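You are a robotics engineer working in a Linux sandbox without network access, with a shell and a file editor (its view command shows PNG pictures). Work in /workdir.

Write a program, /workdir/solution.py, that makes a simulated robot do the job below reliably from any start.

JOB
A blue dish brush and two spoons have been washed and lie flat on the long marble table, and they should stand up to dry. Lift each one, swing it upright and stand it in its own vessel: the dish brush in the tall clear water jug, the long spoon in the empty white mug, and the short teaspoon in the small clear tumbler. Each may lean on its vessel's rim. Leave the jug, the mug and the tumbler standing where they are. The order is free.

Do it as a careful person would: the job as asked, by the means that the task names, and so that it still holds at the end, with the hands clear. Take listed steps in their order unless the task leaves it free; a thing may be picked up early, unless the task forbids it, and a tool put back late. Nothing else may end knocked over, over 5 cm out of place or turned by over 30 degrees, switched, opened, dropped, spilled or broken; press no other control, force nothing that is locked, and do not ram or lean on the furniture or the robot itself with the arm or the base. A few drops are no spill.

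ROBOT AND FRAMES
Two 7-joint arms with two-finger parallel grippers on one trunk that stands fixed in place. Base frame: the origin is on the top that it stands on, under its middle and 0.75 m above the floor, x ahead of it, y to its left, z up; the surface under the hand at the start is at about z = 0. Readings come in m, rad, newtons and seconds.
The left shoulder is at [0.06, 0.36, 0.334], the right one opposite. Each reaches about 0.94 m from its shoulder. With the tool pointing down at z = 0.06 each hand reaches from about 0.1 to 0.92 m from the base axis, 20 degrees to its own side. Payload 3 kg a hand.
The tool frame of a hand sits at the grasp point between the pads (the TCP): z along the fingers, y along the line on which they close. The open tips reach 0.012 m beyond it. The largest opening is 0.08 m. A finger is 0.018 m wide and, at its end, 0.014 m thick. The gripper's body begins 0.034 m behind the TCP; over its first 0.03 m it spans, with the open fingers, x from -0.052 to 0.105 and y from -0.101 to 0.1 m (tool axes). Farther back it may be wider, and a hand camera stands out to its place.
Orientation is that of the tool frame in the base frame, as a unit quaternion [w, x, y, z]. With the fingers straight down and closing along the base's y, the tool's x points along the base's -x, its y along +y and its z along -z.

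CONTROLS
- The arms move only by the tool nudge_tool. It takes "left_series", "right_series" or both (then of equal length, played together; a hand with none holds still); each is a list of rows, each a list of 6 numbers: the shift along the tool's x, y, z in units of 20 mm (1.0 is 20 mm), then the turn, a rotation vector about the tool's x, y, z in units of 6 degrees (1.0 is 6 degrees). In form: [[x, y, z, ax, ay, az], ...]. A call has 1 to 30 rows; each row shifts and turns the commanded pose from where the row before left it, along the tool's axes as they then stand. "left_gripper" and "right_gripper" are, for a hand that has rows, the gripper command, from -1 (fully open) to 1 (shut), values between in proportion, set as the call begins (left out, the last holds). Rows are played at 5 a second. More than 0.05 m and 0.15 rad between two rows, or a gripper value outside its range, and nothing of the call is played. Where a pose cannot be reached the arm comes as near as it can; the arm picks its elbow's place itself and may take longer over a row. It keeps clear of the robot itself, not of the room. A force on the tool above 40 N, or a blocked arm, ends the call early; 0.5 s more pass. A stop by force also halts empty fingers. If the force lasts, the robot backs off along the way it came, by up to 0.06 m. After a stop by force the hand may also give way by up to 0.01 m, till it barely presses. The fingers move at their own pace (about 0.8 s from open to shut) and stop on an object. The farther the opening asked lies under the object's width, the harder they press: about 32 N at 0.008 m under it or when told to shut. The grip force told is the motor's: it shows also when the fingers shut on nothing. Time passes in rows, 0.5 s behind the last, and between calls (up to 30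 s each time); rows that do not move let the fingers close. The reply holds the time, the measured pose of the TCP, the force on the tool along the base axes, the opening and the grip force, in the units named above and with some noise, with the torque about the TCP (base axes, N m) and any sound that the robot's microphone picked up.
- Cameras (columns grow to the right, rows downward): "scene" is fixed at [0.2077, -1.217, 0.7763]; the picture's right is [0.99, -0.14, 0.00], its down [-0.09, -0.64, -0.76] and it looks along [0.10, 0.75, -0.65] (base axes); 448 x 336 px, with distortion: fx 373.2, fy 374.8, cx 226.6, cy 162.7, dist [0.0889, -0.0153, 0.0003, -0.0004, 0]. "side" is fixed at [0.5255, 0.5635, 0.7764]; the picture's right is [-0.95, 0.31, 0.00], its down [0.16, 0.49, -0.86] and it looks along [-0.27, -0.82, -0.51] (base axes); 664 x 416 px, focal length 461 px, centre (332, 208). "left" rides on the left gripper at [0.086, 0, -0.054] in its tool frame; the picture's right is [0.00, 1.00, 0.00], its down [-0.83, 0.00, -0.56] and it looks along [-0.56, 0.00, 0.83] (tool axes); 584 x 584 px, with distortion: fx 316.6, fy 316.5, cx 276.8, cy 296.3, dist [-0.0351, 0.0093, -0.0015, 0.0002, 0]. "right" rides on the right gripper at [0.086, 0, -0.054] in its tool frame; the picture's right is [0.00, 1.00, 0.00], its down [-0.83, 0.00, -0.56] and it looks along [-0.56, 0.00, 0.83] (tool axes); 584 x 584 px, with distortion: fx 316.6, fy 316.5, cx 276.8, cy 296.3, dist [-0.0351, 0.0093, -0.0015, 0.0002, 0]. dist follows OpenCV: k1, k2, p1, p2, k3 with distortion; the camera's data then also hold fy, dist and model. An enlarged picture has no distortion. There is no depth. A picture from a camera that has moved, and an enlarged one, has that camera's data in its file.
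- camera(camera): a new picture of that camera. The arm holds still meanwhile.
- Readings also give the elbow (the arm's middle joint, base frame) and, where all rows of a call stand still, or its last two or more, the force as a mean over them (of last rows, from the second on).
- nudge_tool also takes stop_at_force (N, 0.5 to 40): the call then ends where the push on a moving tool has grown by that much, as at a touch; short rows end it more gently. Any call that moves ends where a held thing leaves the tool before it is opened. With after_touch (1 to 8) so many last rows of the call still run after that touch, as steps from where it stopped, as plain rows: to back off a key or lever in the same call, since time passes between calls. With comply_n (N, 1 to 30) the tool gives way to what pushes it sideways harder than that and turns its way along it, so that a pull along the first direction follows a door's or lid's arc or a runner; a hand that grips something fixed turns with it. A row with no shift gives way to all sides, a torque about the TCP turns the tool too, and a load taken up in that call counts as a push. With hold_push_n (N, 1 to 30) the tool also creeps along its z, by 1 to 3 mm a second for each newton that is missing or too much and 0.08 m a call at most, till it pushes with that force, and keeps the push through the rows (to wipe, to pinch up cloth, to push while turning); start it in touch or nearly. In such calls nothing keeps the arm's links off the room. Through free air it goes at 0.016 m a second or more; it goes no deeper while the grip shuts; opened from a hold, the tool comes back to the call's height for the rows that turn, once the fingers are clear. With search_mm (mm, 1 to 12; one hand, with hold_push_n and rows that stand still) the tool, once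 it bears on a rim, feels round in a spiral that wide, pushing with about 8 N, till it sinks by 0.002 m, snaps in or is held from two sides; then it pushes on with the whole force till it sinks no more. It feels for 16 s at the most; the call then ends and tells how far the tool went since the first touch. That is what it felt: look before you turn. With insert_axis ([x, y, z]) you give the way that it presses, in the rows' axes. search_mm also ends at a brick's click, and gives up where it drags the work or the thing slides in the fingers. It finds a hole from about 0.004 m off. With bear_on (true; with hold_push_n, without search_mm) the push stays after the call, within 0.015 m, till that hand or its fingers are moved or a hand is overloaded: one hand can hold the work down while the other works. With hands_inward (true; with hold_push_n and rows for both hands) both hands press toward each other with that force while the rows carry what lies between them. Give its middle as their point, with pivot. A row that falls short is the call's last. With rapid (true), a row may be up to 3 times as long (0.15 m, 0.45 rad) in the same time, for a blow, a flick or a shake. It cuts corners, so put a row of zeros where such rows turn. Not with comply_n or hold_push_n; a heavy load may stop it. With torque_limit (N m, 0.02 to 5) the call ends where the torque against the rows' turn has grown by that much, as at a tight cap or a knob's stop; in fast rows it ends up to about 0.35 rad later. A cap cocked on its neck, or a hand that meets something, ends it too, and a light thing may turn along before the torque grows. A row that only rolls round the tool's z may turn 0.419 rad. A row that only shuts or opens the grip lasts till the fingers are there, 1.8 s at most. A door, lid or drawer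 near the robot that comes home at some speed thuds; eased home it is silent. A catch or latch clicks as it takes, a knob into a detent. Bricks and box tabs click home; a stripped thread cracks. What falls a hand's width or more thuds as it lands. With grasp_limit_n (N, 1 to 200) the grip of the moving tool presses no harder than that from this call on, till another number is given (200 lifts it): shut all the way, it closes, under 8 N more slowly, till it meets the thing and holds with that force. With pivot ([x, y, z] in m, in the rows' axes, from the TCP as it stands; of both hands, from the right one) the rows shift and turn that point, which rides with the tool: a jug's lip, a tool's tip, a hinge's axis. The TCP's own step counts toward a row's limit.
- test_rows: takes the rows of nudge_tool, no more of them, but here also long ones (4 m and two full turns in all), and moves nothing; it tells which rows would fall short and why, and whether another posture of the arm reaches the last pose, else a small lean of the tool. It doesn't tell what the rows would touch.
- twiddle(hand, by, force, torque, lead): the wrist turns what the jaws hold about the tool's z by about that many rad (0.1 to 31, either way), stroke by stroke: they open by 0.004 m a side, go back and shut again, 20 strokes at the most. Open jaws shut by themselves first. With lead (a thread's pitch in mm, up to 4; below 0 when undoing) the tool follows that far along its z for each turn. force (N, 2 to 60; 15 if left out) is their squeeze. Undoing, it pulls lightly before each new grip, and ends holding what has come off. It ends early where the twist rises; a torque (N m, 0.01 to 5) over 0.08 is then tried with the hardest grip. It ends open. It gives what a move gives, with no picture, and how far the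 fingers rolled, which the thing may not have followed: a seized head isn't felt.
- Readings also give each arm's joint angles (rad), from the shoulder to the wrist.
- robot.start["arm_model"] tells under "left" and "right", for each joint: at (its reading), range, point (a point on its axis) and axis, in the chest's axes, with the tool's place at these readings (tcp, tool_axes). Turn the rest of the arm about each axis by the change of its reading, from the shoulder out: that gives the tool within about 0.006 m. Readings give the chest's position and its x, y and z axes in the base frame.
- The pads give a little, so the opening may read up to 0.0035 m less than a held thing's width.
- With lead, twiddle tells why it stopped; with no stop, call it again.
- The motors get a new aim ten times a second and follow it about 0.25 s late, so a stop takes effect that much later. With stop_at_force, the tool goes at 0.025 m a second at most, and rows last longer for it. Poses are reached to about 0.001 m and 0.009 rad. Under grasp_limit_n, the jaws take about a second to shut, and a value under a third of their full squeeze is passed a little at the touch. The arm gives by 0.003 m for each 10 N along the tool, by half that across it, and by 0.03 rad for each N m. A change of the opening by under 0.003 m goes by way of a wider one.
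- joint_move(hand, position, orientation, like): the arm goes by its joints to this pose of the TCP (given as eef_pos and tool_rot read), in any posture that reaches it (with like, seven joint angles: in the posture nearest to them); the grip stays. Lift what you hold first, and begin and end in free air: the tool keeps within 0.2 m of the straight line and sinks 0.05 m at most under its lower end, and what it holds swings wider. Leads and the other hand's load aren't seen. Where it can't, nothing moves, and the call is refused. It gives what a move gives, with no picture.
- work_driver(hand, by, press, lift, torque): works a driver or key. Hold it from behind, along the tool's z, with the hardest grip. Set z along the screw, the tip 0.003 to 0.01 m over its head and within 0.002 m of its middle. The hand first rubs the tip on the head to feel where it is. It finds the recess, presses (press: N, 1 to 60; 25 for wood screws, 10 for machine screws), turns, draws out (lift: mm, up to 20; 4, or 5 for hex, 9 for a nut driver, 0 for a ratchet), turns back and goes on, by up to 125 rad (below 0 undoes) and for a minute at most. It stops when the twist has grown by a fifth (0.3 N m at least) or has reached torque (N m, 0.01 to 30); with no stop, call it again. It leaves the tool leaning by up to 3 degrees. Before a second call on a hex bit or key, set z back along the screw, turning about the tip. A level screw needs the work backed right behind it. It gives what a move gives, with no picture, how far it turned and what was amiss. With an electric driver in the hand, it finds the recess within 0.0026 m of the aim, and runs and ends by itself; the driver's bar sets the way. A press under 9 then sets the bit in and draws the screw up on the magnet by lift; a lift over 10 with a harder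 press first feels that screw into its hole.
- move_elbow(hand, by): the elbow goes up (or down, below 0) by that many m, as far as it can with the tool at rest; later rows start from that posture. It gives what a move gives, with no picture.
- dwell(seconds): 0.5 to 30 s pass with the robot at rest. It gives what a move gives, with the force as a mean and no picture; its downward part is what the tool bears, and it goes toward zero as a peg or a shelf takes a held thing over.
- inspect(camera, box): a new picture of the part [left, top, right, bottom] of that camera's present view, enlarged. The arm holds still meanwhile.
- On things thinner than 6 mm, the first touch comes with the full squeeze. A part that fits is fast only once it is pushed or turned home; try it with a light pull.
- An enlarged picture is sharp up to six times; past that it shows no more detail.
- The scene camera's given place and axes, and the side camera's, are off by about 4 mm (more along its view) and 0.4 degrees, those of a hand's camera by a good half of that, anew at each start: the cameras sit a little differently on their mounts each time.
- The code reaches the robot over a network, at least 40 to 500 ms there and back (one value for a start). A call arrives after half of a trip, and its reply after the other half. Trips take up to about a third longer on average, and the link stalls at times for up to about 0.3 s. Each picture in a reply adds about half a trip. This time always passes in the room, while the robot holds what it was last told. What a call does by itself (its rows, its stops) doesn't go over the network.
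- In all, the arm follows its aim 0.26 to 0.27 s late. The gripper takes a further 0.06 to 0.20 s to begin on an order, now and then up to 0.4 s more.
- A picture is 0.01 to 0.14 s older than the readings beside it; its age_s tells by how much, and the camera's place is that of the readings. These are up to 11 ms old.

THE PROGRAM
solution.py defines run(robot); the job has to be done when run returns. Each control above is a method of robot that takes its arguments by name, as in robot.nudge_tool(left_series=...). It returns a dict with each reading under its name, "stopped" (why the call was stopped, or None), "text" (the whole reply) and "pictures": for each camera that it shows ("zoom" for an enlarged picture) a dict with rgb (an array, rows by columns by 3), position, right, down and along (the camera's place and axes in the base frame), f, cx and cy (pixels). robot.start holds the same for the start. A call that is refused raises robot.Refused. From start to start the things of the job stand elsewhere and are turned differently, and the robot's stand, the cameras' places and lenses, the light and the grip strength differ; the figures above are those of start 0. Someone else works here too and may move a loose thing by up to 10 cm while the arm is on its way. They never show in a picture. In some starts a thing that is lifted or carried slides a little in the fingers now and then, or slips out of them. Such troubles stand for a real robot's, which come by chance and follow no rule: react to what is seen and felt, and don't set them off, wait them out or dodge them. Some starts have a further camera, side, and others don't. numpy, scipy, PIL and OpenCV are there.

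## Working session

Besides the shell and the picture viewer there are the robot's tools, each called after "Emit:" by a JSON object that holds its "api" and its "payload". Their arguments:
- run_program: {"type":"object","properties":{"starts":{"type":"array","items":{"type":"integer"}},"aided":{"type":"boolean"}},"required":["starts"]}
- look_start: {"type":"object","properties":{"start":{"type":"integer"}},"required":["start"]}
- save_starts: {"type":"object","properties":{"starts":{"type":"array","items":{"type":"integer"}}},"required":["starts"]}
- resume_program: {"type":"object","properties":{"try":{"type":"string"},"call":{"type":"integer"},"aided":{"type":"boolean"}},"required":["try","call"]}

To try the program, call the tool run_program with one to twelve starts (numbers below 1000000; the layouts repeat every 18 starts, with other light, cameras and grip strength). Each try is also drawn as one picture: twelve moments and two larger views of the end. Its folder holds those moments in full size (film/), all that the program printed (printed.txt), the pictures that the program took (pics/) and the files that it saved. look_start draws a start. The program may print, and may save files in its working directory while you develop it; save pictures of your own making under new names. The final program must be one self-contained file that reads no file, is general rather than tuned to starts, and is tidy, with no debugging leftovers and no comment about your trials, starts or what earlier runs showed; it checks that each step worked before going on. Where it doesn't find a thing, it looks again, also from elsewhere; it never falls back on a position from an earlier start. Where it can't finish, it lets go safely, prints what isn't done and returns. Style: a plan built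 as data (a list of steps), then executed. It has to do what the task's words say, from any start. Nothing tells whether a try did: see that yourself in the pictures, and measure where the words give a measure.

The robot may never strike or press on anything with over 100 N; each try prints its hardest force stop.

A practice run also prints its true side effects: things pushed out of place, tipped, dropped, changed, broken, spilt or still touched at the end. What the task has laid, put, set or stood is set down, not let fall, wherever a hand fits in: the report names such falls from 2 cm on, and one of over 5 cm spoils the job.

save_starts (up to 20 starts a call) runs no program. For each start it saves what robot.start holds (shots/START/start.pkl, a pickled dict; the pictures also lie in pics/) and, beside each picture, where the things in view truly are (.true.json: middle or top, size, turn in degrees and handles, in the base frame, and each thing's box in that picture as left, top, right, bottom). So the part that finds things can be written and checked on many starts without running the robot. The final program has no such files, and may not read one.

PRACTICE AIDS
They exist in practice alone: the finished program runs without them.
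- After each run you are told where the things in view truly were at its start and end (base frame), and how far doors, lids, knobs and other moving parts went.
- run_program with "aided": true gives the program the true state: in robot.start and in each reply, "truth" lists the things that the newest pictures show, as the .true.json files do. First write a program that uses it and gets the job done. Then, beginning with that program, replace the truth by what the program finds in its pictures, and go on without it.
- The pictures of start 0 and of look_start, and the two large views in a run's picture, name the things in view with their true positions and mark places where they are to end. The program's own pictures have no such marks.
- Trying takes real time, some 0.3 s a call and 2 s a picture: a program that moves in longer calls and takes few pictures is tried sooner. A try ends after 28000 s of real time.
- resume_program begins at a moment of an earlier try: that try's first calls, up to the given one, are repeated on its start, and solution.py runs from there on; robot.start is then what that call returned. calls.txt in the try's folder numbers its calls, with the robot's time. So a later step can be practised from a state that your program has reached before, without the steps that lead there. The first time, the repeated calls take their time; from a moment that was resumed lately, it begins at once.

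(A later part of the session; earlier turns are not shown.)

```bash
cd /workdir; ls; wc -l src/*; cat build.sh
```

```text
an10.py
an11.py
an12.py
an13.py
an14.py
an15.py
an16.py
an17.py
an18.py
an19.py
an20.py
an21.py
an22.py
an23.py
an24.py
an25.py
an26.py
an27.py
an28.py
an29.py
an4.py
an5.py
an6.py
an7.py
an8.py
an9.py
bound.pkl
bound2.pkl
bound3.pkl
build.sh
data
draw.py
ds.py
ed.py
errs.py
fromlog.py
keep.sh
lay.py
mock.py
nt.sh
pics
rl.py
runs
shots
solution.py
src
src_v1
src_v2
start0
tl.py
   192 src/body.py
    33 src/cam.py
    25 src/dev.py
    27 src/exp1.py
    19 src/exp10.py
    13 src/exp11.py
    41 src/exp12.py
    16 src/exp2.py
    16 src/exp3.py
    80 src/exp4.py
    18 src/exp5.py
    26 src/exp6.py
    25 src/exp7.py
    46 src/exp8.py
    17 src/exp9.py
    40 src/expb.py
    30 src/expc.py
    51 src/expp.py
    17 src/expu.py
    23 src/eyes_truth.py
   513 src/job.py
   102 src/kin.py
    35 src/main.py
   238 src/plan.py
   138 src/rig.py
    26 src/room.py
   102 src/sight.py
    61 src/things.py
  1970 total
#!/bin/bash
cd /workdir/src; for f in "$@"; do cat $f.py; done > ../solution.py
```

```bash
cd /workdir; cat src/kin.py src/cam.py src/body.py
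```

```text
from collections import namedtuple
from copy import copy
from functools import cache
from itertools import product

import cv2
import numpy as np
from scipy.sparse import csr_matrix
from scipy.sparse.csgraph import connected_components, dijkstra
from scipy.spatial.transform import Rotation

# ---------------------------------------------------------------- kinematics
# The right arm is modelled; the left one is its mirror image.
SHOULDER = np.array([0.06, -0.36, 0.334])
MIRROR = {'left': np.array([1., -1, 1]), 'right': np.ones(3)}
UPPER, FORE, CRANK, WRIST, HAND = 0.316, 0.384, 0.0825, 0.088, 0.207
LINKS = [(0, 0, 0), (0, 0, -1), (0, UPPER, 1), (CRANK, 0, 1), (-CRANK, FORE, -1), (0, 0, 1), (WRIST, 0, 1)]
SIGN = np.array([1, 1, 1, -1, 1, -1, 1.])
ZERO = np.array([0, 0, 0, 0, 0, np.pi, 0])
LOW = np.array([-2.862, -1.727, -2.862, 0.105, -2.862, -0.575, -3.647])
HIGH = np.array([2.862, 1.727, 2.862, 3.036, 2.862, 3.124, 2.076])


def unit(v):
    v = np.asarray(v, float)
    return v / (np.linalg.norm(v, axis=-1, keepdims=True) + 1e-12)


def dot(a, b):
    return np.einsum('...i,...i', a, b)


def link_frames(arm, q):
    """Axes (n, 8, 3, 3) and origins (n, 8, 3) of the seven links and the tool."""
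    angle = np.atleast_2d(q) * SIGN + ZERO
    n = len(angle)
    x, y, z = (np.tile(e, (n, 1)) for e in np.eye(3))
    p = np.tile(SHOULDER, (n, 1))
    axes, origins = np.empty((n, 8, 3, 3)), np.empty((n, 8, 3))
    for i, (a, d, twist) in enumerate(LINKS):
        if twist:
            y, z = twist * z, -twist * y
        p = p + a * x + d * z
        c, s = np.cos(angle[:, i:i + 1]), np.sin(angle[:, i:i + 1])
        x, y = c * x + s * y, c * y - s * x
        axes[:, i], origins[:, i] = np.stack([x, y, z], -1), p
    axes[:, 7], origins[:, 7] = np.stack([-x, -y, z], -1) * MIRROR[arm], p + HAND * z
    return axes * MIRROR[arm][:, None], origins * MIRROR[arm]


def tool_pose(arm, q):
    axes, origins = link_frames(arm, q)
    return axes[0, 7], origins[0, 7]


def postures(arm, rot, pos, rolls):
    """Joint angles (n, m, 4, 7) for n tool poses and m last-joint angles; NaN where there are none."""
    rot = np.reshape(rot, (-1, 1, 1, 3, 3)) * np.outer(MIRROR[arm], MIRROR[arm])
    pos = np.reshape(pos, (-1, 1, 1, 3)) * MIRROR[arm]
    rolls = np.broadcast_to(rolls, (len(rot), np.shape(rolls)[-1]))[:, :, None]
    q7 = rolls
    c7, s7 = np.cos(q7)[..., None], np.sin(q7)[..., None]
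    x7, y7, z7 = -rot[..., 0], -rot[..., 1], rot[..., 2]
    x6, z6 = c7 * x7 - s7 * y7, s7 * x7 + c7 * y7
    reach = pos - HAND * z7 - WRIST * x6 - SHOULDER
    upper, fore = np.hypot(UPPER, CRANK), np.hypot(FORE, CRANK)
    with np.errstate(invalid='ignore', divide='ignore'):
        inner = np.arccos((upper ** 2 + fore ** 2 - dot(reach, reach)) / (2 * upper * fore))
        q4 = inner + np.arctan2(UPPER, CRANK) + np.arctan2(FORE, CRANK) - 2 * np.pi
        c4, s4 = np.cos(q4), np.sin(q4)
        along, across = FORE + UPPER * c4 - CRANK * s4, CRANK * c4 + UPPER * s4 - CRANK
        u, v = dot(reach, x6), -dot(reach, z7)
        q6 = np.arctan2(u, v) + np.array([1, 1, -1, -1]) * np.arccos(along / np.hypot(u, v))
        c6, s6 = np.cos(q6)[..., None], np.sin(q6)[..., None]
        z5, x5 = s6 * x6 - c6 * z7, c6 * x6 + s6 * z7
        x4 = (reach - along[..., None] * z5) / across[..., None]
        z4 = np.cross(x4, z5)
        q5 = np.arctan2(-dot(x5, z4), dot(x5, x4))
        x3, z3 = c4[..., None] * x4 - s4[..., None] * z5, s4[..., None] * x4 + c4[..., None] * z5
        flip = np.array([1, -1, 1, -1])
        q1 = np.arctan2(flip * z3[..., 1], flip * z3[..., 0])
        q2 = flip * np.arccos(np.clip(z3[..., 2], -1, 1))
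        z2 = np.stack([-np.sin(q1), np.cos(q1), 0 * q1], -1)
        q3 = np.arctan2(dot(x3, z2), dot(x3, np.cross(z2, z3)))
        q = (np.stack(np.broadcast_arrays(q1, q2, q3, q4, q5, q6, q7), -1) - ZERO) * SIGN
        middle = (LOW + HIGH) / 2
        q = (q - middle + np.pi) % (2 * np.pi) - np.pi + middle
        q[~((q >= LOW) & (q <= HIGH)).all(-1)] = np.nan
    return q


def follow(arm, q, rot, pos):
    """The postures nearest to q (n, 7) that have these n tool poses; NaN where there is none nearby."""
    for _ in range(5):
        axes, origins = link_frames(arm, q)
        spin = axes[:, :7, :, 2] * SIGN[:, None] * MIRROR[arm][1]
        effect = np.concatenate([np.cross(spin, origins[:, 7:] - origins[:, :7]), 0.3 * spin], -1)
        miss = np.c_[pos - origins[:, 7], 0.15 * np.cross(axes[:, 7], rot, axis=1).sum(-1)]
        q = q + (effect @ np.linalg.solve(np.swapaxes(effect, 1, 2) @ effect + 1e-4 * np.eye(6), miss[..., None]))[..., 0]
    return np.where(np.abs(miss).max(-1, keepdims=True) < 0.001, q, np.nan)




# ---------------------------------------------------------------- cameras
class View:
    """One picture with the place and lens of its camera."""

    def __init__(self, picture):
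        self.rgb = np.asarray(picture['rgb'])
        self.eye = np.array(picture['position'], float)
        self.axes = Rotation.from_matrix(np.array([picture[k] for k in ('right', 'down', 'along')], float).T).as_matrix()
        self.focal = np.array([picture['f'], picture.get('fy', picture['f'])], float)
        self.centre = np.array([picture['cx'], picture['cy']], float)
        self.dist = np.array(picture.get('dist', np.zeros(5)), float)

    def project(self, points):
        local = (np.asarray(points) - self.eye) @ self.axes
        depth = np.maximum(local[..., 2], 1e-3)
        x, y = local[..., 0] / depth, local[..., 1] / depth
        k1, k2, p1, p2, k3 = self.dist
        r2 = np.minimum(x * x + y * y, 2.5)
        radial = 1 + r2 * (k1 + r2 * (k2 + r2 * k3))
        bent = np.stack([x * radial + 2 * p1 * x * y + p2 * (r2 + 2 * x * x),
                         y * radial + 2 * p2 * x * y + p1 * (r2 + 2 * y * y)], -1)
        return np.where(local[..., 2:] > 1e-3, np.clip(bent * self.focal + self.centre, -3e4, 3e4), -1e4)

    def rays(self, pixels):
        matrix = np.array([[self.focal[0], 0, self.centre[0]], [0, self.focal[1], self.centre[1]], [0, 0, 1]])
        flat = cv2.undistortPoints(np.reshape(pixels, (-1, 1, 2)).astype(float), matrix, self.dist).reshape(-1, 2)
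        return np.c_[flat, np.ones(len(flat))] @ self.axes.T

    def on_level(self, pixels, height):
        rays = self.rays(pixels)
        return self.eye + rays * ((height - self.eye[2]) / rays[:, 2:])


# ---------------------------------------------------------------- the robot's body and the room
def beads(link, start, end, radius, count=2):
    return [(link, *p, radius) for p in np.linspace(start, end, count)]


# Balls that fill the links and the hand: link, place in its frame, radius.
BALLS = np.array(
    beads(0, (0, -0.03, 0), (0, -0.075, 0), 0.058) + beads(0, (0, -0.04, -0.06), (0, -0.01, -0.11), 0.058)
    + beads(1, (0, 0, 0.03), (0, 0, 0.075), 0.058) + beads(1, (0, -0.06, 0.04), (0, -0.12, 0.005), 0.058)
    + beads(1, (0, -0.17, 0), (0, -0.22, 0), 0.06) + beads(2, (0.01, 0.005, -0.06), (0.05, 0.035, -0.03), 0.056)
    + beads(2, (0.0825, 0.02, 0), (0.0825, 0.06, 0), 0.057) + beads(3, (0, 0, 0.02), (0, 0, 0.06), 0.057)
    + beads(3, (-0.04, 0.03, 0.035), (-0.08, 0.065, 0), 0.057) + beads(4, (0, 0, -0.27), (0, 0.005, -0.22), 0.058)
    + beads(4, (0, 0.04, -0.185), (0, 0.04, -0.185), 0.05, 1) + beads(4, (0, 0.075, -0.145), (0, 0.09, -0.055), 0.036, 4)
    + beads(4, (0, 0.035, 0), (0, 0.08, 0), 0.054) + beads(5, (0, 0, 0.005), (0.045, 0, 0.005), 0.053)
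    + beads(5, (0.088, 0.04, 0), (0.088, -0.012, 0), 0.05) + beads(6, (0, 0, 0.06), (0, 0, 0.085), 0.048)
    + beads(6, (-0.015, -0.04, 0.08), (-0.013, -0.072, 0.086), 0.025)
    + beads(6, (0.015, -0.04, 0.08), (0.013, -0.072, 0.086), 0.025)
    + beads(7, (0, -0.082, -0.052), (0, 0.082, -0.052), 0.022, 9) + beads(7, (0, -0.075, -0.08), (0, 0.075, -0.08), 0.028, 7)
    + beads(7, (0, -0.068, -0.1), (0, 0.068, -0.1), 0.03, 5)
    + beads(7, (-0.035, -0.015, -0.07), (-0.035, 0.015, -0.07), 0.022)
    + beads(7, (-0.035, -0.015, -0.1), (-0.035, 0.015, -0.1), 0.022)
    + beads(7, (0.035, 0, -0.1), (0.07, 0, -0.075), 0.013, 3) + beads(7, (0.089, 0, -0.061), (0.089, 0, -0.061), 0.02, 1))
# Rods (one end, the other, radius): the mast with its foot and head, and what the arms keep out of round their feet.
MAST = [((0.007, 0, 0), (-0.163, 0, 0.81), 0.019), ((-0.163, 0, 0.81), (-0.163, 0, 1.1), 0.05),
        ((-0.1, 0, 0.088), (0.06, 0, 0.088), 0.03), ((0, 0, -0.1), (0, 0, 0.015), 0.045)]
MAST_LEAN = 0.21
FEET = [rod for y in (-0.36, 0.36) for rod in (((0.065, 0.985 * y, 0.055), (0.065, 0.985 * y, 0.125), 0.103), ((0.06, y, 0.085), (-0.01, y, 0.081), 0.104))]
SWAY = np.array([1, 1.2, 0.9, 1, 0.6, 0.6, 0.35])  # how much each joint moves the arm
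OTHER = {'left': 'right', 'right': 'left'}


def finger_balls(width):
    return np.array([ball for side in (-1, 1) for ball in
                     beads(7, (0, side * (width / 2 + 0.007), 0.001), (0, side * (width / 2 + 0.015), -0.025), 0.0105, 3)])


def ball_places(arm, q, balls):
    axes, origins = link_frames(arm, q)
    link = balls[:, 0].astype(int)
    return sum(axes[..., k][:, link] * balls[:, k + 1, None] for k in range(3)) + origins[:, link]


def rod_distance(points, start, end):
    span, offset = np.subtract(end, start), points - start
    share = np.clip(offset @ span / (span @ span + 1e-12), 0, 1)
    return np.sqrt(np.maximum(dot(offset, offset) - share * (2 * offset @ span - share * (span @ span)), 0))


def cross_distance(first, second):
    square = dot(first, first)[..., None] + dot(second, second)[..., None, :] - 2 * first @ np.swapaxes(second, -1, -2)
    return np.sqrt(np.maximum(square, 0))


def block(centre, top, radius=0.0, half=(0.0, 0.0), yaw=0.0, hole=-1.0):
    """An upright solid on the table: a rectangle, grown by a radius, with a round hole if need be."""
    return np.array([centre[0], centre[1], top, radius, half[0], half[1], yaw, hole])


def block_distance(points, solid):
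    x, y, top, radius, half_x, half_y, yaw, hole = solid
    dx, dy = points[..., 0] - x, points[..., 1] - y
    along = np.maximum(np.abs(dx * np.cos(yaw) + dy * np.sin(yaw)) - half_x, 0)
    across = np.maximum(np.abs(dy * np.cos(yaw) - dx * np.sin(yaw)) - half_y, 0)
    far, over = np.sqrt(along ** 2 + across ** 2), points[..., 2] - top
    out = np.maximum(far - radius, hole - far)
    return np.sqrt(np.maximum(out, 0) ** 2 + np.maximum(over, 0) ** 2) + np.minimum(np.maximum(out, over), 0)


class Space:
    """Where one arm, with what it holds, may be. All gaps are in metres beyond the margin that is kept."""

    def __init__(self, arm, q, other_q, table, solids, width, load, shunned):
        self.arm, self.q, self.table, self.solids, self.shunned = arm, q, table, solids, shunned
        parts = [BALLS, finger_balls(width)] + ([] if load is None else [np.c_[np.full(len(load), 7), load]])
        self.balls = np.vstack(parts)
        self.link, self.radius = self.balls[:, 0], self.balls[:, 4]
        self.tips = np.arange(len(self.balls)) >= len(BALLS)
        self.load = np.arange(len(self.balls)) >= len(BALLS) + len(parts[1])
        self.other = ball_places(OTHER[arm], other_q, BALLS)[0]

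    def fixed_gap(self, places, which, margin):
        """Gap of some of the balls to all that stands still."""
        radius, hand = self.radius[which], self.link[which] == 7
        near = np.where(hand, margin, np.where(self.link[which] >= 5, margin + 0.008, margin + 0.02))
        low, high = self.table.bounds
        gap = np.minimum(places - low, high - places)[..., :2].min(-1) - np.maximum(near, 0.015)
        gap = np.minimum(gap, high[2] - places[..., 2])
        gap = np.minimum(gap, places[..., 2] - np.where(self.tips[which], 3 * margin - 0.04, 2 * near - margin - 0.004))
        low, high = places.min((0, 1), initial=9), places.max((0, 1), initial=-9)
        for solid in self.solids:
            if block_distance((low + high) / 2, solid) < np.linalg.norm(high - low) / 2 + 0.1:
                gap = np.minimum(gap, block_distance(places, solid) - near)
        for start, end, thick in MAST:
            gap = np.minimum(gap, rod_distance(places, start, end) - thick - near + np.where(hand, 0.004, 0))
        free = (self.link[which] >= 2) & ~self.load[which]
        for start, end, thick in FEET:
            gap = np.minimum(gap, np.where(free, rod_distance(places, start, end) - thick - near + 0.004, 1))
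        return (gap - radius).min(-1)

    def hand_gap(self, rot, pos, margin):
        which = self.link == 7
        places = self.balls[which, 1:4] @ np.swapaxes(rot, 1, 2) + pos[:, None]
        return self.fixed_gap(places, which, margin)

    def gap(self, q, margin):
        places = ball_places(self.arm, q, self.balls)
        gap = self.fixed_gap(places[:, self.link >= 1], self.link >= 1, margin)
        pairs = [(self.link <= 1, self.link >= 5, 0.03), ((self.link >= 2) & (self.link <= 4), self.link == 7, 0.012)]
        for first, second, keep in pairs:
            apart = cross_distance(places[:, first], places[:, second]) - self.radius[first, None] - self.radius[second]
            gap = np.minimum(gap, apart.min((1, 2)) - keep)
        apart = cross_distance(places, self.other) - self.radius[:, None] - BALLS[:, 4]
        gap = np.minimum(gap, apart.min((1, 2)) - 0.035)
        x, y, z = places[:, self.link <= 5].T
        before_mast, own_side = self.table.facing * (x + MAST_LEAN * z), -MIRROR[self.arm][1] * y
        gap = np.minimum(gap, np.maximum(before_mast, own_side).min(0) + 0.02)
        return gap

    def care(self, q, ceiling):
        """How well a load is carried: hanging down, low, and over open table, where it can be had again should it slip."""
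        if not self.load.any():
            return np.ones((len(q), 1))
        places, solids = ball_places(self.arm, q, self.balls[self.load]), np.array(self.solids)
        middle, pointing_down = places.mean(1), -link_frames(self.arm, q)[0][:, 7, 2, 2]
        off_boxes = np.min([block_distance(middle * [1, 1, 0], solid) for solid in solids[solids[:, 4:6].min(1) > 0]], 0)
        return np.stack([0.2 * (pointing_down - 0.65), ceiling - places[..., 2].min(1), self.table.inset(middle) - 0.1, off_boxes - 0.06], -1)

    def route(self, start, goal, margin, leeway, rng):
        """Joint-space corners from start to goal, or None. What is asked of the way shrinks toward an end that lacks it."""
        ends = np.array([start, goal])
        ceiling = ball_places(self.arm, ends, self.balls[self.load])[..., 2].min(1, initial=1).max() + 0.07

        def gaps(q):
            return np.c_[self.gap(q, margin), self.care(q, ceiling) + leeway]

        lack = np.minimum(gaps(ends) - 0.004, 0)

        def free(q):
            closeness = np.clip(1.3 - np.linalg.norm(q[:, None] - ends, axis=-1) / 0.6, 0, 1)
            return (gaps(q) >= (lack * closeness[..., None]).min(1)).all(1)

        def clear(a, b):
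            line = np.linspace(a, b, int(np.abs(a - b).max() / 0.035) + 2)
            return free(line[2::6]).all() and free(line).all()

        if clear(start, goal):
            return [start, goal]
        nodes, known = ends, {(0, 1): False}
        for spread in np.linspace(0.3, 1.2, 14):
            share = np.clip(rng.uniform(-0.25, 1.25, (400, 1)), 0, 1)
            new = start + share * (goal - start)
            if len(nodes) > 200:
                parts = connected_components(csr_matrix(length), directed=False)[1]
                crowding = (apart < 1.0).sum(1) * np.bincount(parts)[parts] ** 0.5
                new = nodes[rng.choice(len(nodes), 400, p=(1 / crowding) / (1 / crowding).sum())]
            new = np.clip(new + spread * rng.uniform(0.3, 1, (400, 1)) * rng.normal(size=(400, 7)), LOW + 0.16, HIGH - 0.16)
            nodes = np.vstack([nodes, new[free(new)][:120]])
            apart = cross_distance(nodes * SWAY, nodes * SWAY)
            length = np.where(apart <= np.sort(apart, axis=1)[:, :15].max(1, keepdims=True), 0.01 + apart + apart ** 2, 0)
            for _ in range(120):
                for (i, j), good in known.items():
                    length[i, j] = length[j, i] = good * apart[i, j]
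                before = dijkstra(csr_matrix(length), directed=False, indices=1, return_predecessors=True)[1]
                if before[0] < 0:
                    break
                chain = [0]
                while chain[-1] != 1:
                    chain.append(before[chain[-1]])
                for edge in zip(chain, chain[1:]):
                    if edge not in known:
                        known[edge] = known[edge[::-1]] = clear(*nodes[list(edge)])
                if all(known[edge] for edge in zip(chain, chain[1:])):
                    return shortened(list(nodes[chain]), clear, rng)
        return None


def shortened(path, clear, rng):
    """A joint-space path with its corners cut where that is clear."""
    for _ in range(40):
        (i, u), (j, v) = ((int(t), t % 1) for t in np.sort(rng.uniform(0, len(path) - 1, 2)))
        a, b = path[i] + u * (path[i + 1] - path[i]), path[j] + v * (path[j + 1] - path[j])
        if i < j and clear(a, b):
            path = path[:i + 1] + [a, b] + path[j + 1:]
    index = 0
    while index + 2 < len(path):
        if clear(path[index], path[index + 2]):
            del path[index + 1]
        else:
            index += 1
    return path
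```

```bash
cd /workdir; cat src/rig.py src/things.py src/plan.py
```

```text
# ---------------------------------------------------------------- driving the arms
CAMERA_PLACE = np.array([0.086, 0, -0.054])
CAMERA_AXES = np.array([[0, 1, 0], [-0.8275, 0, -0.5613], [-0.5613, 0, 0.8275]]).T
ROLLS = np.linspace(LOW[6] + 0.12, HIGH[6] - 0.12, 32)
TRAVEL, CLOSE = 0.03, 0.006
UP = np.array([0., 0, 1])


class Setback(Exception):
    """A step did not work as planned; it may be tried anew."""


class NoRoom(Setback):
    """A step has to wait till other things are out of the way."""


def heading(yaw):
    return np.stack([np.cos(yaw), np.sin(yaw), np.zeros_like(yaw)], -1)


def ring(radius, count):
    return radius * heading(np.arange(count) * 2 * np.pi / count)


def turned(axis, angle):
    return Rotation.from_rotvec(np.asarray(axis) * np.asarray(angle)[..., None]).as_matrix()


def camera_pose(eye, target, down):
    """The tool pose that puts the hand camera at eye, looking at target, with the picture's down toward down."""
    along = unit(np.subtract(target, eye))
    down = unit(down - dot(down, along)[..., None] * along)
    rot = np.stack([np.cross(down, along), down, along], -1) @ CAMERA_AXES.T
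    return rot, eye - rot @ CAMERA_PLACE


def blend(first, second, count):
    """So many poses on the straight way from the first pose to the second, which is the last of them."""
    share = np.arange(1, count + 1)[:, None] / count
    swing = Rotation.from_matrix(first[0].T @ second[0]).as_rotvec()
    return list(zip(first[0] @ Rotation.from_rotvec(share * swing).as_matrix(), first[1] + share * (second[1] - first[1])))


def slack(q):
    return np.minimum(q - LOW, HIGH - q).min(-1)


class Rig:
    """The robot with its latest readings."""

    def __init__(self, robot):
        self.robot, self.state = robot, dict(robot.start)
        self.aim = {arm: self.pose(arm) for arm in OTHER}
        self.rng = np.random.default_rng(0)

    def q(self, arm):
        return np.array(self.state[arm + '_joint angles'])

    def pose(self, arm):
        rot = Rotation.from_quat(np.roll(self.state[arm + '_tool_rot'], -1)).as_matrix()
        return rot, np.array(self.state[arm + '_eef_pos'])

    def width(self, arm):
        return self.state[arm + '_grip_width']

    def picture(self, camera):
        return self.robot.camera(camera=camera)['pictures'][camera]

    def rows(self, arm, poses):
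        rows, (rot, pos) = [], self.aim[arm]
        for next_rot, next_pos in poses:
            swing = Rotation.from_matrix(rot.T @ next_rot).as_rotvec()
            rows.append(np.r_[rot.T @ (next_pos - pos) / 0.02, swing / np.radians(6)].tolist())
            rot, pos = next_rot, next_pos
        return rows

    def steps(self, arm, corners, step):
        poses, last = [], self.aim[arm]
        for corner in corners:
            swing = Rotation.from_matrix(last[0].T @ corner[0]).magnitude()
            poses += blend(last, corner, int(max(np.linalg.norm(corner[1] - last[1]) / step, swing / 0.08)) + 1)
            last = corner
        return poses

    def reaches(self, arm, corners):
        """Whether the tool can go through these poses and back again."""
        poses = self.steps(arm, [*corners, *corners[-2::-1], self.aim[arm]], 0.04)
        reply = self.robot.test_rows(**{arm + '_series': self.rows(arm, poses[:30])})
        return 'fall short' not in reply['text']

    def slide(self, arm, corners, step=0.02, **options):
        """Moves the tool in straight lines through these poses; tells why it stopped early, if it did."""
        poses = self.steps(arm, corners, step)
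        for first in range(0, len(poses), 30):
            part = poses[first:first + 30]
            self.state = self.robot.nudge_tool(**{arm + '_series': self.rows(arm, part)}, **options)
            self.aim[arm] = self.pose(arm) if self.state['stopped'] else part[-1]
            if self.state['stopped'] or np.linalg.norm(self.pose(arm)[1] - part[-1][1]) > 0.01:
                return self.state['stopped'] or 'it fell short'
        return None

    def grip(self, arm, width, squeeze=200):
        orders = {arm + '_series': [[0] * 6] * 3, arm + '_gripper': float(np.clip(1 - width / 0.04, -1, 1))}
        self.state = self.robot.nudge_tool(**orders, grasp_limit_n=squeeze)
        if self.state['stopped']:
            self.aim[arm] = self.pose(arm)

    def hop(self, arm, q):
        """Moves the arm by its joints; tells why it stopped early, if it did."""
        rot, pos = tool_pose(arm, q)
        orientation = np.roll(Rotation.from_matrix(rot).as_quat(), 1)
        try:
            self.state = self.robot.joint_move(hand=arm, position=pos.tolist(), orientation=orientation.tolist(), like=q.tolist())
        except self.robot.Refused:
            return self.slide(arm, [(rot, pos)], 0.03) if self.reaches(arm, [(rot, pos)]) else 'it found no way'
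        self.aim[arm] = self.pose(arm) if self.state['stopped'] else (rot, pos)
        return self.state['stopped']

    def travel(self, space, goal, check):
        """Takes the arm to these joint angles in short hops, with a check after each, planning anew where it strays."""
        arm = space.arm
        for _ in range(6):
            paths = (space.route(self.q(arm), goal, *demand, self.rng) for demand in ((TRAVEL, 0), (TRAVEL, 0.06), (TRAVEL / 2, 0.15)))
            path = next(filter(None, paths), None)
            if path is None:
                raise Setback(f'there is no clear way for the {arm} arm')
            hops = [q for a, b in zip(path, path[1:]) for q in np.linspace(a, b, int(np.abs(a - b).max() / 0.45) + 2)[1:]]
            for q in hops:
                check(self.hop(arm, q))
                if np.abs(np.subtract(*ball_places(arm, [q, self.q(arm)], BALLS[BALLS[:, 0] >= 2]))).max() > 0.03:
                    break
            else:
                return
        raise Setback(f'the {arm} arm does not keep to its way')


# ---------------------------------------------------------------- the things of the job
# A utensil's frame: x toward its bowl or head, z up as it lies, the origin on the table under its middle.
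# spine: place along x, half width, height of the middle, half thickness. grips: distances from the handle's end, best first.
# pinch: a squeeze that holds it, but lets it swing under its own weight.
Utensil = namedtuple('Utensil', 'spine grips opening pinch')
SPOON_SPINE = np.array([
    (-0.0945, 0.003, 0.003, 0.002), (-0.090, 0.0057, 0.003, 0.002), (-0.070, 0.0057, 0.003, 0.002), (-0.050, 0.0052, 0.005, 0.002),
    (-0.030, 0.0045, 0.009, 0.002), (0.000, 0.0035, 0.015, 0.002), (0.025, 0.0028, 0.017, 0.002), (0.032, 0.004, 0.015, 0.002),
    (0.037, 0.0105, 0.012, 0.004), (0.046, 0.0168, 0.009, 0.006), (0.062, 0.0197, 0.007, 0.007), (0.078, 0.0165, 0.009, 0.006),
    (0.089, 0.0100, 0.012, 0.003), (0.0945, 0.002, 0.014, 0.002)])
BRUSH_SPINE = np.array([
    (-0.124, 0.004, 0.007, 0.004), (-0.115, 0.011, 0.007, 0.007), (-0.080, 0.012, 0.009, 0.008), (-0.045, 0.011, 0.014, 0.008),
    (0.000, 0.009, 0.024, 0.007), (0.025, 0.008, 0.029, 0.006), (0.050, 0.009, 0.033, 0.006), (0.075, 0.011, 0.033, 0.006),
    (0.084, 0.019, 0.020, 0.019), (0.099, 0.025, 0.020, 0.019), (0.114, 0.019, 0.020, 0.019), (0.124, 0.005, 0.015, 0.012)])
UTENSILS = {'dish brush': Utensil(BRUSH_SPINE, (0.025, 0.018), 0.046, 6),
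            'spoon': Utensil(SPOON_SPINE, (0.036, 0.022), 0.036, 5),
            'teaspoon': Utensil(SPOON_SPINE * 0.74, (0.028, 0.017), 0.032, 2)}
# Heights of the rim and the floor, radii of the opening and the body, the handle's reach from the axis.
Vessel = namedtuple('Vessel', 'top floor inner outer handle')
VESSELS = {'water jug': Vessel(0.21, 0.008, 0.047, 0.061, 0.115), 'mug': Vessel(0.095, 0.01, 0.036, 0.04, 0.078),
           'tumbler': Vessel(0.092, 0.014, 0.036, 0.04, 0.0)}
HOMES = {'teaspoon': 'tumbler', 'spoon': 'mug', 'dish brush': 'water jug'}
RAKE = 'dish brush'
Spot = namedtuple('Spot', 'centre yaw')


def length_of(name):
    return np.ptp(UTENSILS[name].spine[:, 0])


def section(name, back):
    """A utensil's middle line, half width and half thickness at this distance from its handle's end."""
    spine = UTENSILS[name].spine
    along = spine[0, 0] + np.asarray(back)
    wide, high, thick = (np.interp(along, spine[:, 0], spine[:, k]) for k in (1, 2, 3))
    return np.stack([along, 0 * along, high], -1), wide, thick


def sections(name, count):
    return section(name, np.linspace(0, length_of(name), count))


def solids_of(name, spot):
    if name in VESSELS:
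        vessel = VESSELS[name]
        wall = block(spot.centre, vessel.top, vessel.outer, hole=vessel.inner)
        if spot.yaw is None or not vessel.handle:
            return [wall, block(spot.centre, 0.9 * vessel.top, max(vessel.handle, vessel.outer))]
        reach = (vessel.handle - 0.012) / 2
        return [wall, block(spot.centre, 0.85 * vessel.top, vessel.outer),
                block(spot.centre + reach * heading(spot.yaw), 0.9 * vessel.top, 0.012, (reach, 0), spot.yaw)]
    spine = UTENSILS[name].spine
    return [block(spot.centre, (spine[:, 2] + spine[:, 3]).max(), spine[:, 1].max(), (0.8 * spine[-1, 0], 0), spot.yaw)]


def stood_solid(name, vessel, centre):
    """What a utensil can take up in its vessel, whichever way it leans."""
    slant = np.hypot(vessel.top - vessel.floor, 1.5 * vessel.inner)
    return block(centre, vessel.floor + length_of(name), vessel.inner * (1.5 * length_of(name) / slant - 0.5))


# ---------------------------------------------------------------- grasps and placings
# A pose is a rotation matrix and a position; a hold is the tool's pose in a utensil's frame.
# back: from the handle's end; tilt: of the fingers toward the bowl; side: 1 with the camera toward the bowl;
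# skew: the turn that the closing fingers take out.
Grasp = namedtuple('Grasp', 'cost back tilt side skew')
# How a utensil sits between the pads: the pivot, in the tool's frame, lies this far back from the handle's end;
# pitch is its angle to the fingers, roll its turn about itself.
Seat = namedtuple('Seat', 'back pitch roll pivot')
Way = namedtuple('Way', 'cost first last poses index')
HOVER, OVER_RIM, SKIM = 0.05, 0.03, 0.005
WIDE_OPEN = 0.08


def compose(first, second):
    return first[0] @ second[0], first[1] + first[0] @ second[1]


def inverse(pose):
    return pose[0].T, -pose[0].T @ pose[1]


def shifted(pose, by):
    return pose[0], pose[1] + by


def apart(first, second):
    return np.linalg.norm(first[1] - second[1]) + 0.04 * np.linalg.norm(first[0] - second[0])


def lying(spot):
    return turned(UP, spot.yaw), spot.centre


def grasp_hold(name, grasp):
    """The pads well down round the handle, as far as the table lets them."""
    sin, cos = np.sin(grasp.tilt), np.cos(grasp.tilt)
    rot = np.array([[grasp.side * cos, 0, sin], [0, -grasp.side, 0], [grasp.side * sin, 0, -cos]])
    point = section(name, grasp.back)[0]
    above = max(0.012 * cos + 0.009 * abs(sin) - point[2], -0.006)
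    return compose((turned(UP, grasp.skew), point), (rot, above * UP))


def settled(grasp):
    return grasp._replace(skew=0.0)


def seat_of(name, grasp):
    rot, pos = inverse(grasp_hold(name, settled(grasp)))
    return Seat(grasp.back, grasp.side * (np.pi / 2 - grasp.tilt), np.pi * (grasp.side < 0), pos + rot @ section(name, grasp.back)[0])


def hanging(name, grasp):
    return seat_of(name, grasp)._replace(pitch=0.05)


def seat_hold(name, seat):
    sin, cos = np.sin(seat.pitch), np.cos(seat.pitch)
    rot = np.array([[sin, 0, cos], [0, -1, 0], [cos, 0, -sin]]) @ turned([1, 0, 0], seat.roll)
    return inverse((rot, seat.pivot - rot @ section(name, seat.back)[0]))


def balanced(name, back):
    return 0.35 < back / length_of(name) < 0.65


def load_of(name, seat):
    """Balls in the tool's frame that fill a held utensil."""
    points, wide, thick = sections(name, 10)
    rot, pos = seat_hold(name, seat)
    return np.c_[(points - pos) @ rot, np.max([wide, thick], 0, initial=0.008)]


def lift_height(name):
    return 0.7 * length_of(name) + 0.02


def lifting_grasps(name):
    """Slanting fingers near the handle's end, which leave the hand outside the vessel."""
    return sorted(Grasp(0.6 * rank + abs(45 - tilt) / 6 + abs(skew) / 10, back, np.radians(tilt), 1, np.radians(skew))
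                  for rank, back in enumerate(UTENSILS[name].grips) for tilt in (45, 50, 39) for skew in (0, -12, 12))


def over_utensil(name, grasp):
    """Whether the gripper's body stays clear of the utensil that it grips."""
    (rot, pos), body, (points, wide, thick) = grasp_hold(name, grasp), BALLS[BALLS[:, 0] == 7], sections(name, 16)
    return (cross_distance(body[:, 1:4] @ rot.T + pos, points) - body[:, 4:] - np.maximum(wide, thick)).min() > 0.005


@cache
def shifting_grasps(name):
    """Grasps anywhere on a utensil's handle, the plain ones cheapest."""
    grasps = [Grasp(abs(tilt) / 40 + abs(skew) / 12 + 4 * abs(share - 0.43), share * length_of(name), side * np.radians(tilt), side, np.radians(skew))
              for share, tilt, side, skew in product((0.06, 0.13, 0.2, 0.3, 0.4, 0.48, 0.56), (0, 10, 20, 33, 45, 50, -10, -20), (1, -1), (0, -12, 12, -24, 24))]
    return [grasp for grasp in grasps if over_utensil(name, grasp)]


def pressings(space, name, spot, rng):
    """Tool poses that set one tip of the open fingers on a lying utensil, with room round the hand."""
    rot = Rotation.random(150000, rng).as_matrix()
    rot = rot[rot[:, 2, 2] < -0.45]
    corners = np.array([(x, side * y, 0.012) for x in (-0.009, 0.009) for side in (-1, 1) for y in (0.04, 0.054)]) @ np.swapaxes(rot, 1, 2)
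    lowest = corners[np.arange(len(rot)), corners[..., 2].argmin(1)]
    points, wide, thick = section(name, rng.choice([0.06, 0.1, 0.16, 0.25, 0.78, 0.84], len(rot)) * length_of(name))
    hollow = (wide > 2 * thick) & (points[:, 0] > 0)
    pos = spot.centre + (points + np.outer(thick * ~hollow, UP)) @ lying(spot)[0].T - lowest
    gap = np.minimum(space.hand_gap(rot, pos, CLOSE), 0.015)
    best = np.argsort(-gap + rng.uniform(0, 0.002, len(gap)))[:100]
    return [(rot[i], pos[i]) for i in best if gap[i] > 0.003]


def drag_path(pose, move):
    """In from above the far end, down on the utensil, along the table and up again."""
    return [shifted(pose, by) for by in (move + HOVER * UP, 0.3 * move + 0.02 * UP, 0.006 * UP, 0, move / 2, move, move + HOVER * UP)]


def rake_path(hold, spot, move, turn, slope, roll):
    """Lowers the head of the held brush behind the middle of a utensil that lies at this spot, and draws it along."""
    rot = turned(UP, np.arctan2(-move[1], -move[0]) + turn) @ turned([0, 1, 0], slope) @ turned([1, 0, 0], roll)
    head, wide, thick = section(RAKE, 0.9 * length_of(RAKE))
    place = spot.centre + 0.005 * heading(spot.yaw) - 0.042 * unit(move) + (wide * np.linalg.norm(rot[2, :2]) + thick * abs(rot[2, 2])) * UP
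    pose, far = compose((rot, place - rot @ head), hold), move + 0.02 * unit(move)
    return [shifted(pose, by) for by in (far / 2 + HOVER * UP, HOVER * UP, 0, far / 2, far, 0.9 * far + HOVER * UP)]


def stack(paths):
    return (np.array([[pose[k] for pose in path] for path in paths]) for k in (0, 1))


def room_along(space, paths, margin):
    """For each path of tool poses, the least gap round the hand."""
    rot, pos = stack(paths)
    return space.hand_gap(rot.reshape(-1, 3, 3), pos.reshape(-1, 3), margin).reshape(len(paths), -1).min(1)


def clear_ways(space, options, margin, start=None, most=20):
    """The cheapest ways for the arm to take the tool along one of these paths, each given with its cost; best first."""
    if not options:
        return []
    paths, costs = [option[0] for option in options], np.array([option[1] for option in options])
    (rot, pos), room = stack(paths), room_along(space, paths, margin)
    costs = costs + 100 * np.maximum(0.012 - room, 0)
    index = np.array([i for i in np.argsort(costs) if room[i] > 0][:300], int)
    if start is None:
        track, index = postures(space.arm, rot[index, 0], pos[index, 0], ROLLS).reshape(-1, 1, 7), np.repeat(index, 4 * len(ROLLS))
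    else:
        track = np.tile(start, (len(index), 1, 1))
    for k in range(1, pos.shape[1] + 1):
        keep = slack(track[:, -1]) > (0.16 if k == 1 and start is None else 0.1)
        track, index = track[keep], index[keep]
        if k < pos.shape[1]:
            track = np.concatenate([track, follow(space.arm, track[:, -1], rot[index, k], pos[index, k])[:, None]], 1)
    strides = np.linalg.norm(np.diff(pos, axis=1), axis=-1) + 0.1 * np.linalg.norm(np.diff(rot, axis=1), axis=(-1, -2)) + 0.01
    strain = (np.abs(np.diff(track, axis=1)).max(-1) / strides[index]).max(1, initial=0)
    cost = costs[index] + 0.15 * strain + 3 * np.maximum(0.45 - slack(track).min(1), 0)
    cost += 0.4 * np.linalg.norm(track[:, 0] - (space.q if start is None else start), axis=1)
    for q in space.shunned:
        cost += 3 * np.exp(-np.linalg.norm(track[:, 0] - q, axis=1) / 0.25) + 2 * np.exp(-np.linalg.norm(track[:, 0] - q, axis=1) / 1.5)
    order, ways = np.array([i for i in np.argsort(cost) if strain[i] < 14], int), {}
    for _ in range(40):
        part, order = order[:80], order[80:]
        gap = np.full(len(part), np.inf)
        for k in range(pos.shape[1])[::-1]:
            gap[gap > 0] = np.minimum(gap[gap > 0], space.gap(track[part[gap > 0], k], margin))
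        cost[part] += 50 * np.maximum(np.minimum(room[index[part]], 0.02) - gap, 0)
        for i in sorted(part[gap > 0], key=lambda i: cost[i]):
            ways.setdefault(index[i], Way(cost[i], track[i, 0], track[i, -1], paths[index[i]], index[i]))
        order = order[~np.isin(index[order], list(ways))]
        if len(ways) >= most or not len(order):
            break
    return sorted(ways.values(), key=lambda way: way.cost)


def descents(space, name, spot, grasps, height):
    """Paths from this height to the grasps for which the hand has room, straight down if they can be, each with its cost and grasp."""
    poses = [compose(lying(spot), grasp_hold(name, grasp)) for grasp in grasps]
    roomy = sorted(np.flatnonzero(room_along(space, [[pose] for pose in poses], CLOSE) > 0), key=lambda i: grasps[i].cost)
    found = []
    for i in roomy[:200]:
        point, _, thick = section(name, grasps[i].back)
        drop, facing = (max(point[2] + thick, 0.018) + 0.002) * UP, np.arctan2(poses[i][0][1, 1], poses[i][0][0, 1])
        hovers = [HOVER * (UP + slant) for slant in (0 * UP, *heading(facing + np.arange(8) * np.pi / 4))]
        paths = [[shifted(poses[i], by) for by in (hover + (height - HOVER) * UP, hover + (height - HOVER) / 2 * UP, hover,
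                                                   (hover + drop) / 2, drop, 0)] for hover in hovers]
        room = np.minimum(room_along(space, paths, CLOSE), 0.012)
        best = np.argmax(room + 0.002 * (np.arange(len(room)) == 0) * (room > 0))
        found.append((paths[best], grasps[i].cost + 0.5 * (best > 0), grasps[i]))
    return found


def plumb_path(name, grasp, spot, height):
    """Straight down from this height to a grasp on a utensil that lies at this spot."""
    pose = compose(lying(spot), grasp_hold(name, settled(grasp)))
    return [shifted(pose, share * height * UP) for share in (1, 0.6, 0.3, 0)]


def skim_path(start, hold, spot):
    """From a grasp, low over the table to where the utensil lies at this spot, and up from there."""
    end = compose(lying(spot), hold)
    line = [shifted(compose(pose, hold), SKIM * UP) for pose in blend(compose(start, inverse(hold)), lying(spot), 8)]
    return [start, *line, end, shifted(end, 0.6 * HOVER * UP), shifted(end, 1.2 * HOVER * UP)]


def leanings(name, vessel, toward):
    """A utensil's poses on the middle of the vessel's floor, from upright to leaning that way close to the rim."""
    points, wide, thick = sections(name, 60)
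    rot, tip = turned([0, 1, 0], np.pi / 2), vessel.floor * UP
    poses = [(rot, tip - rot @ [points[-1, 0], 0, (points[:, 2] + thick).max() / 2])]
    skin = np.concatenate([points + np.c_[0 * wide, a * wide, b * thick] for a, b in ((1, 0), (-1, 0), (0, 1), (0, -1))])
    for angle in np.radians(np.arange(1, 22)):
        swing = turned(heading(toward + np.pi / 2), angle)
        pose = compose((swing, tip - swing @ tip), poses[0])
        places = skin @ pose[0].T + pose[1]
        if np.linalg.norm(places[places[:, 2] < vessel.top, :2], axis=1).max() > vessel.inner - 0.006:
            break
        poses.append(pose)
    return poses


def stances(name, vessel, centre, bounds):
    """Ways of standing a utensil so that its handle keeps off the walls: its poses going in and when left, with their costs."""
    for toward, cost in ((0, 0), (180, 0), (60, 1), (-60, 1), (120, 1), (-120, 1)):
        poses = leanings(name, vessel, np.radians(toward))
        for yaw in np.radians(np.arange(0, 360, 12)):
            upright, slanting, leaning = (compose((turned(UP, yaw), 0 * UP), poses[k]) for k in (0, len(poses) // 2, -1))
            end = centre + leaning[1] + leaning[0] @ section(name, 0)[0]
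            if np.minimum(end - bounds[0], bounds[1] - end)[:2].min() > 0.05:
                yield from (((upright, leaning), cost), ((upright, slanting), cost + 0.7), ((slanting, slanting), cost + 1.4))


def placing_path(hold, vessel, stance, centre):
    """From where the camera sees the rim to over it, down to the floor, over to the rim, and back off the handle."""
    going, leaning = (shifted(compose(pose, hold), centre) for pose in stance)
    rise, back = (vessel.top - vessel.floor + OVER_RIM) * UP, 0.06 * -leaning[0][:, 2] + 0.02 * UP
    nod = max(np.arctan2(-going[0][2, 0], -going[0][2, 2]) - np.radians(12), 0)
    peek = going[0] @ turned([0, 1, 0], nod), going[1] + rise
    return [peek, *(shifted(going, share * rise) for share in (1, 0.4, 0)), *(shifted(leaning, share * back) for share in (0, 0.5, 1))]
```

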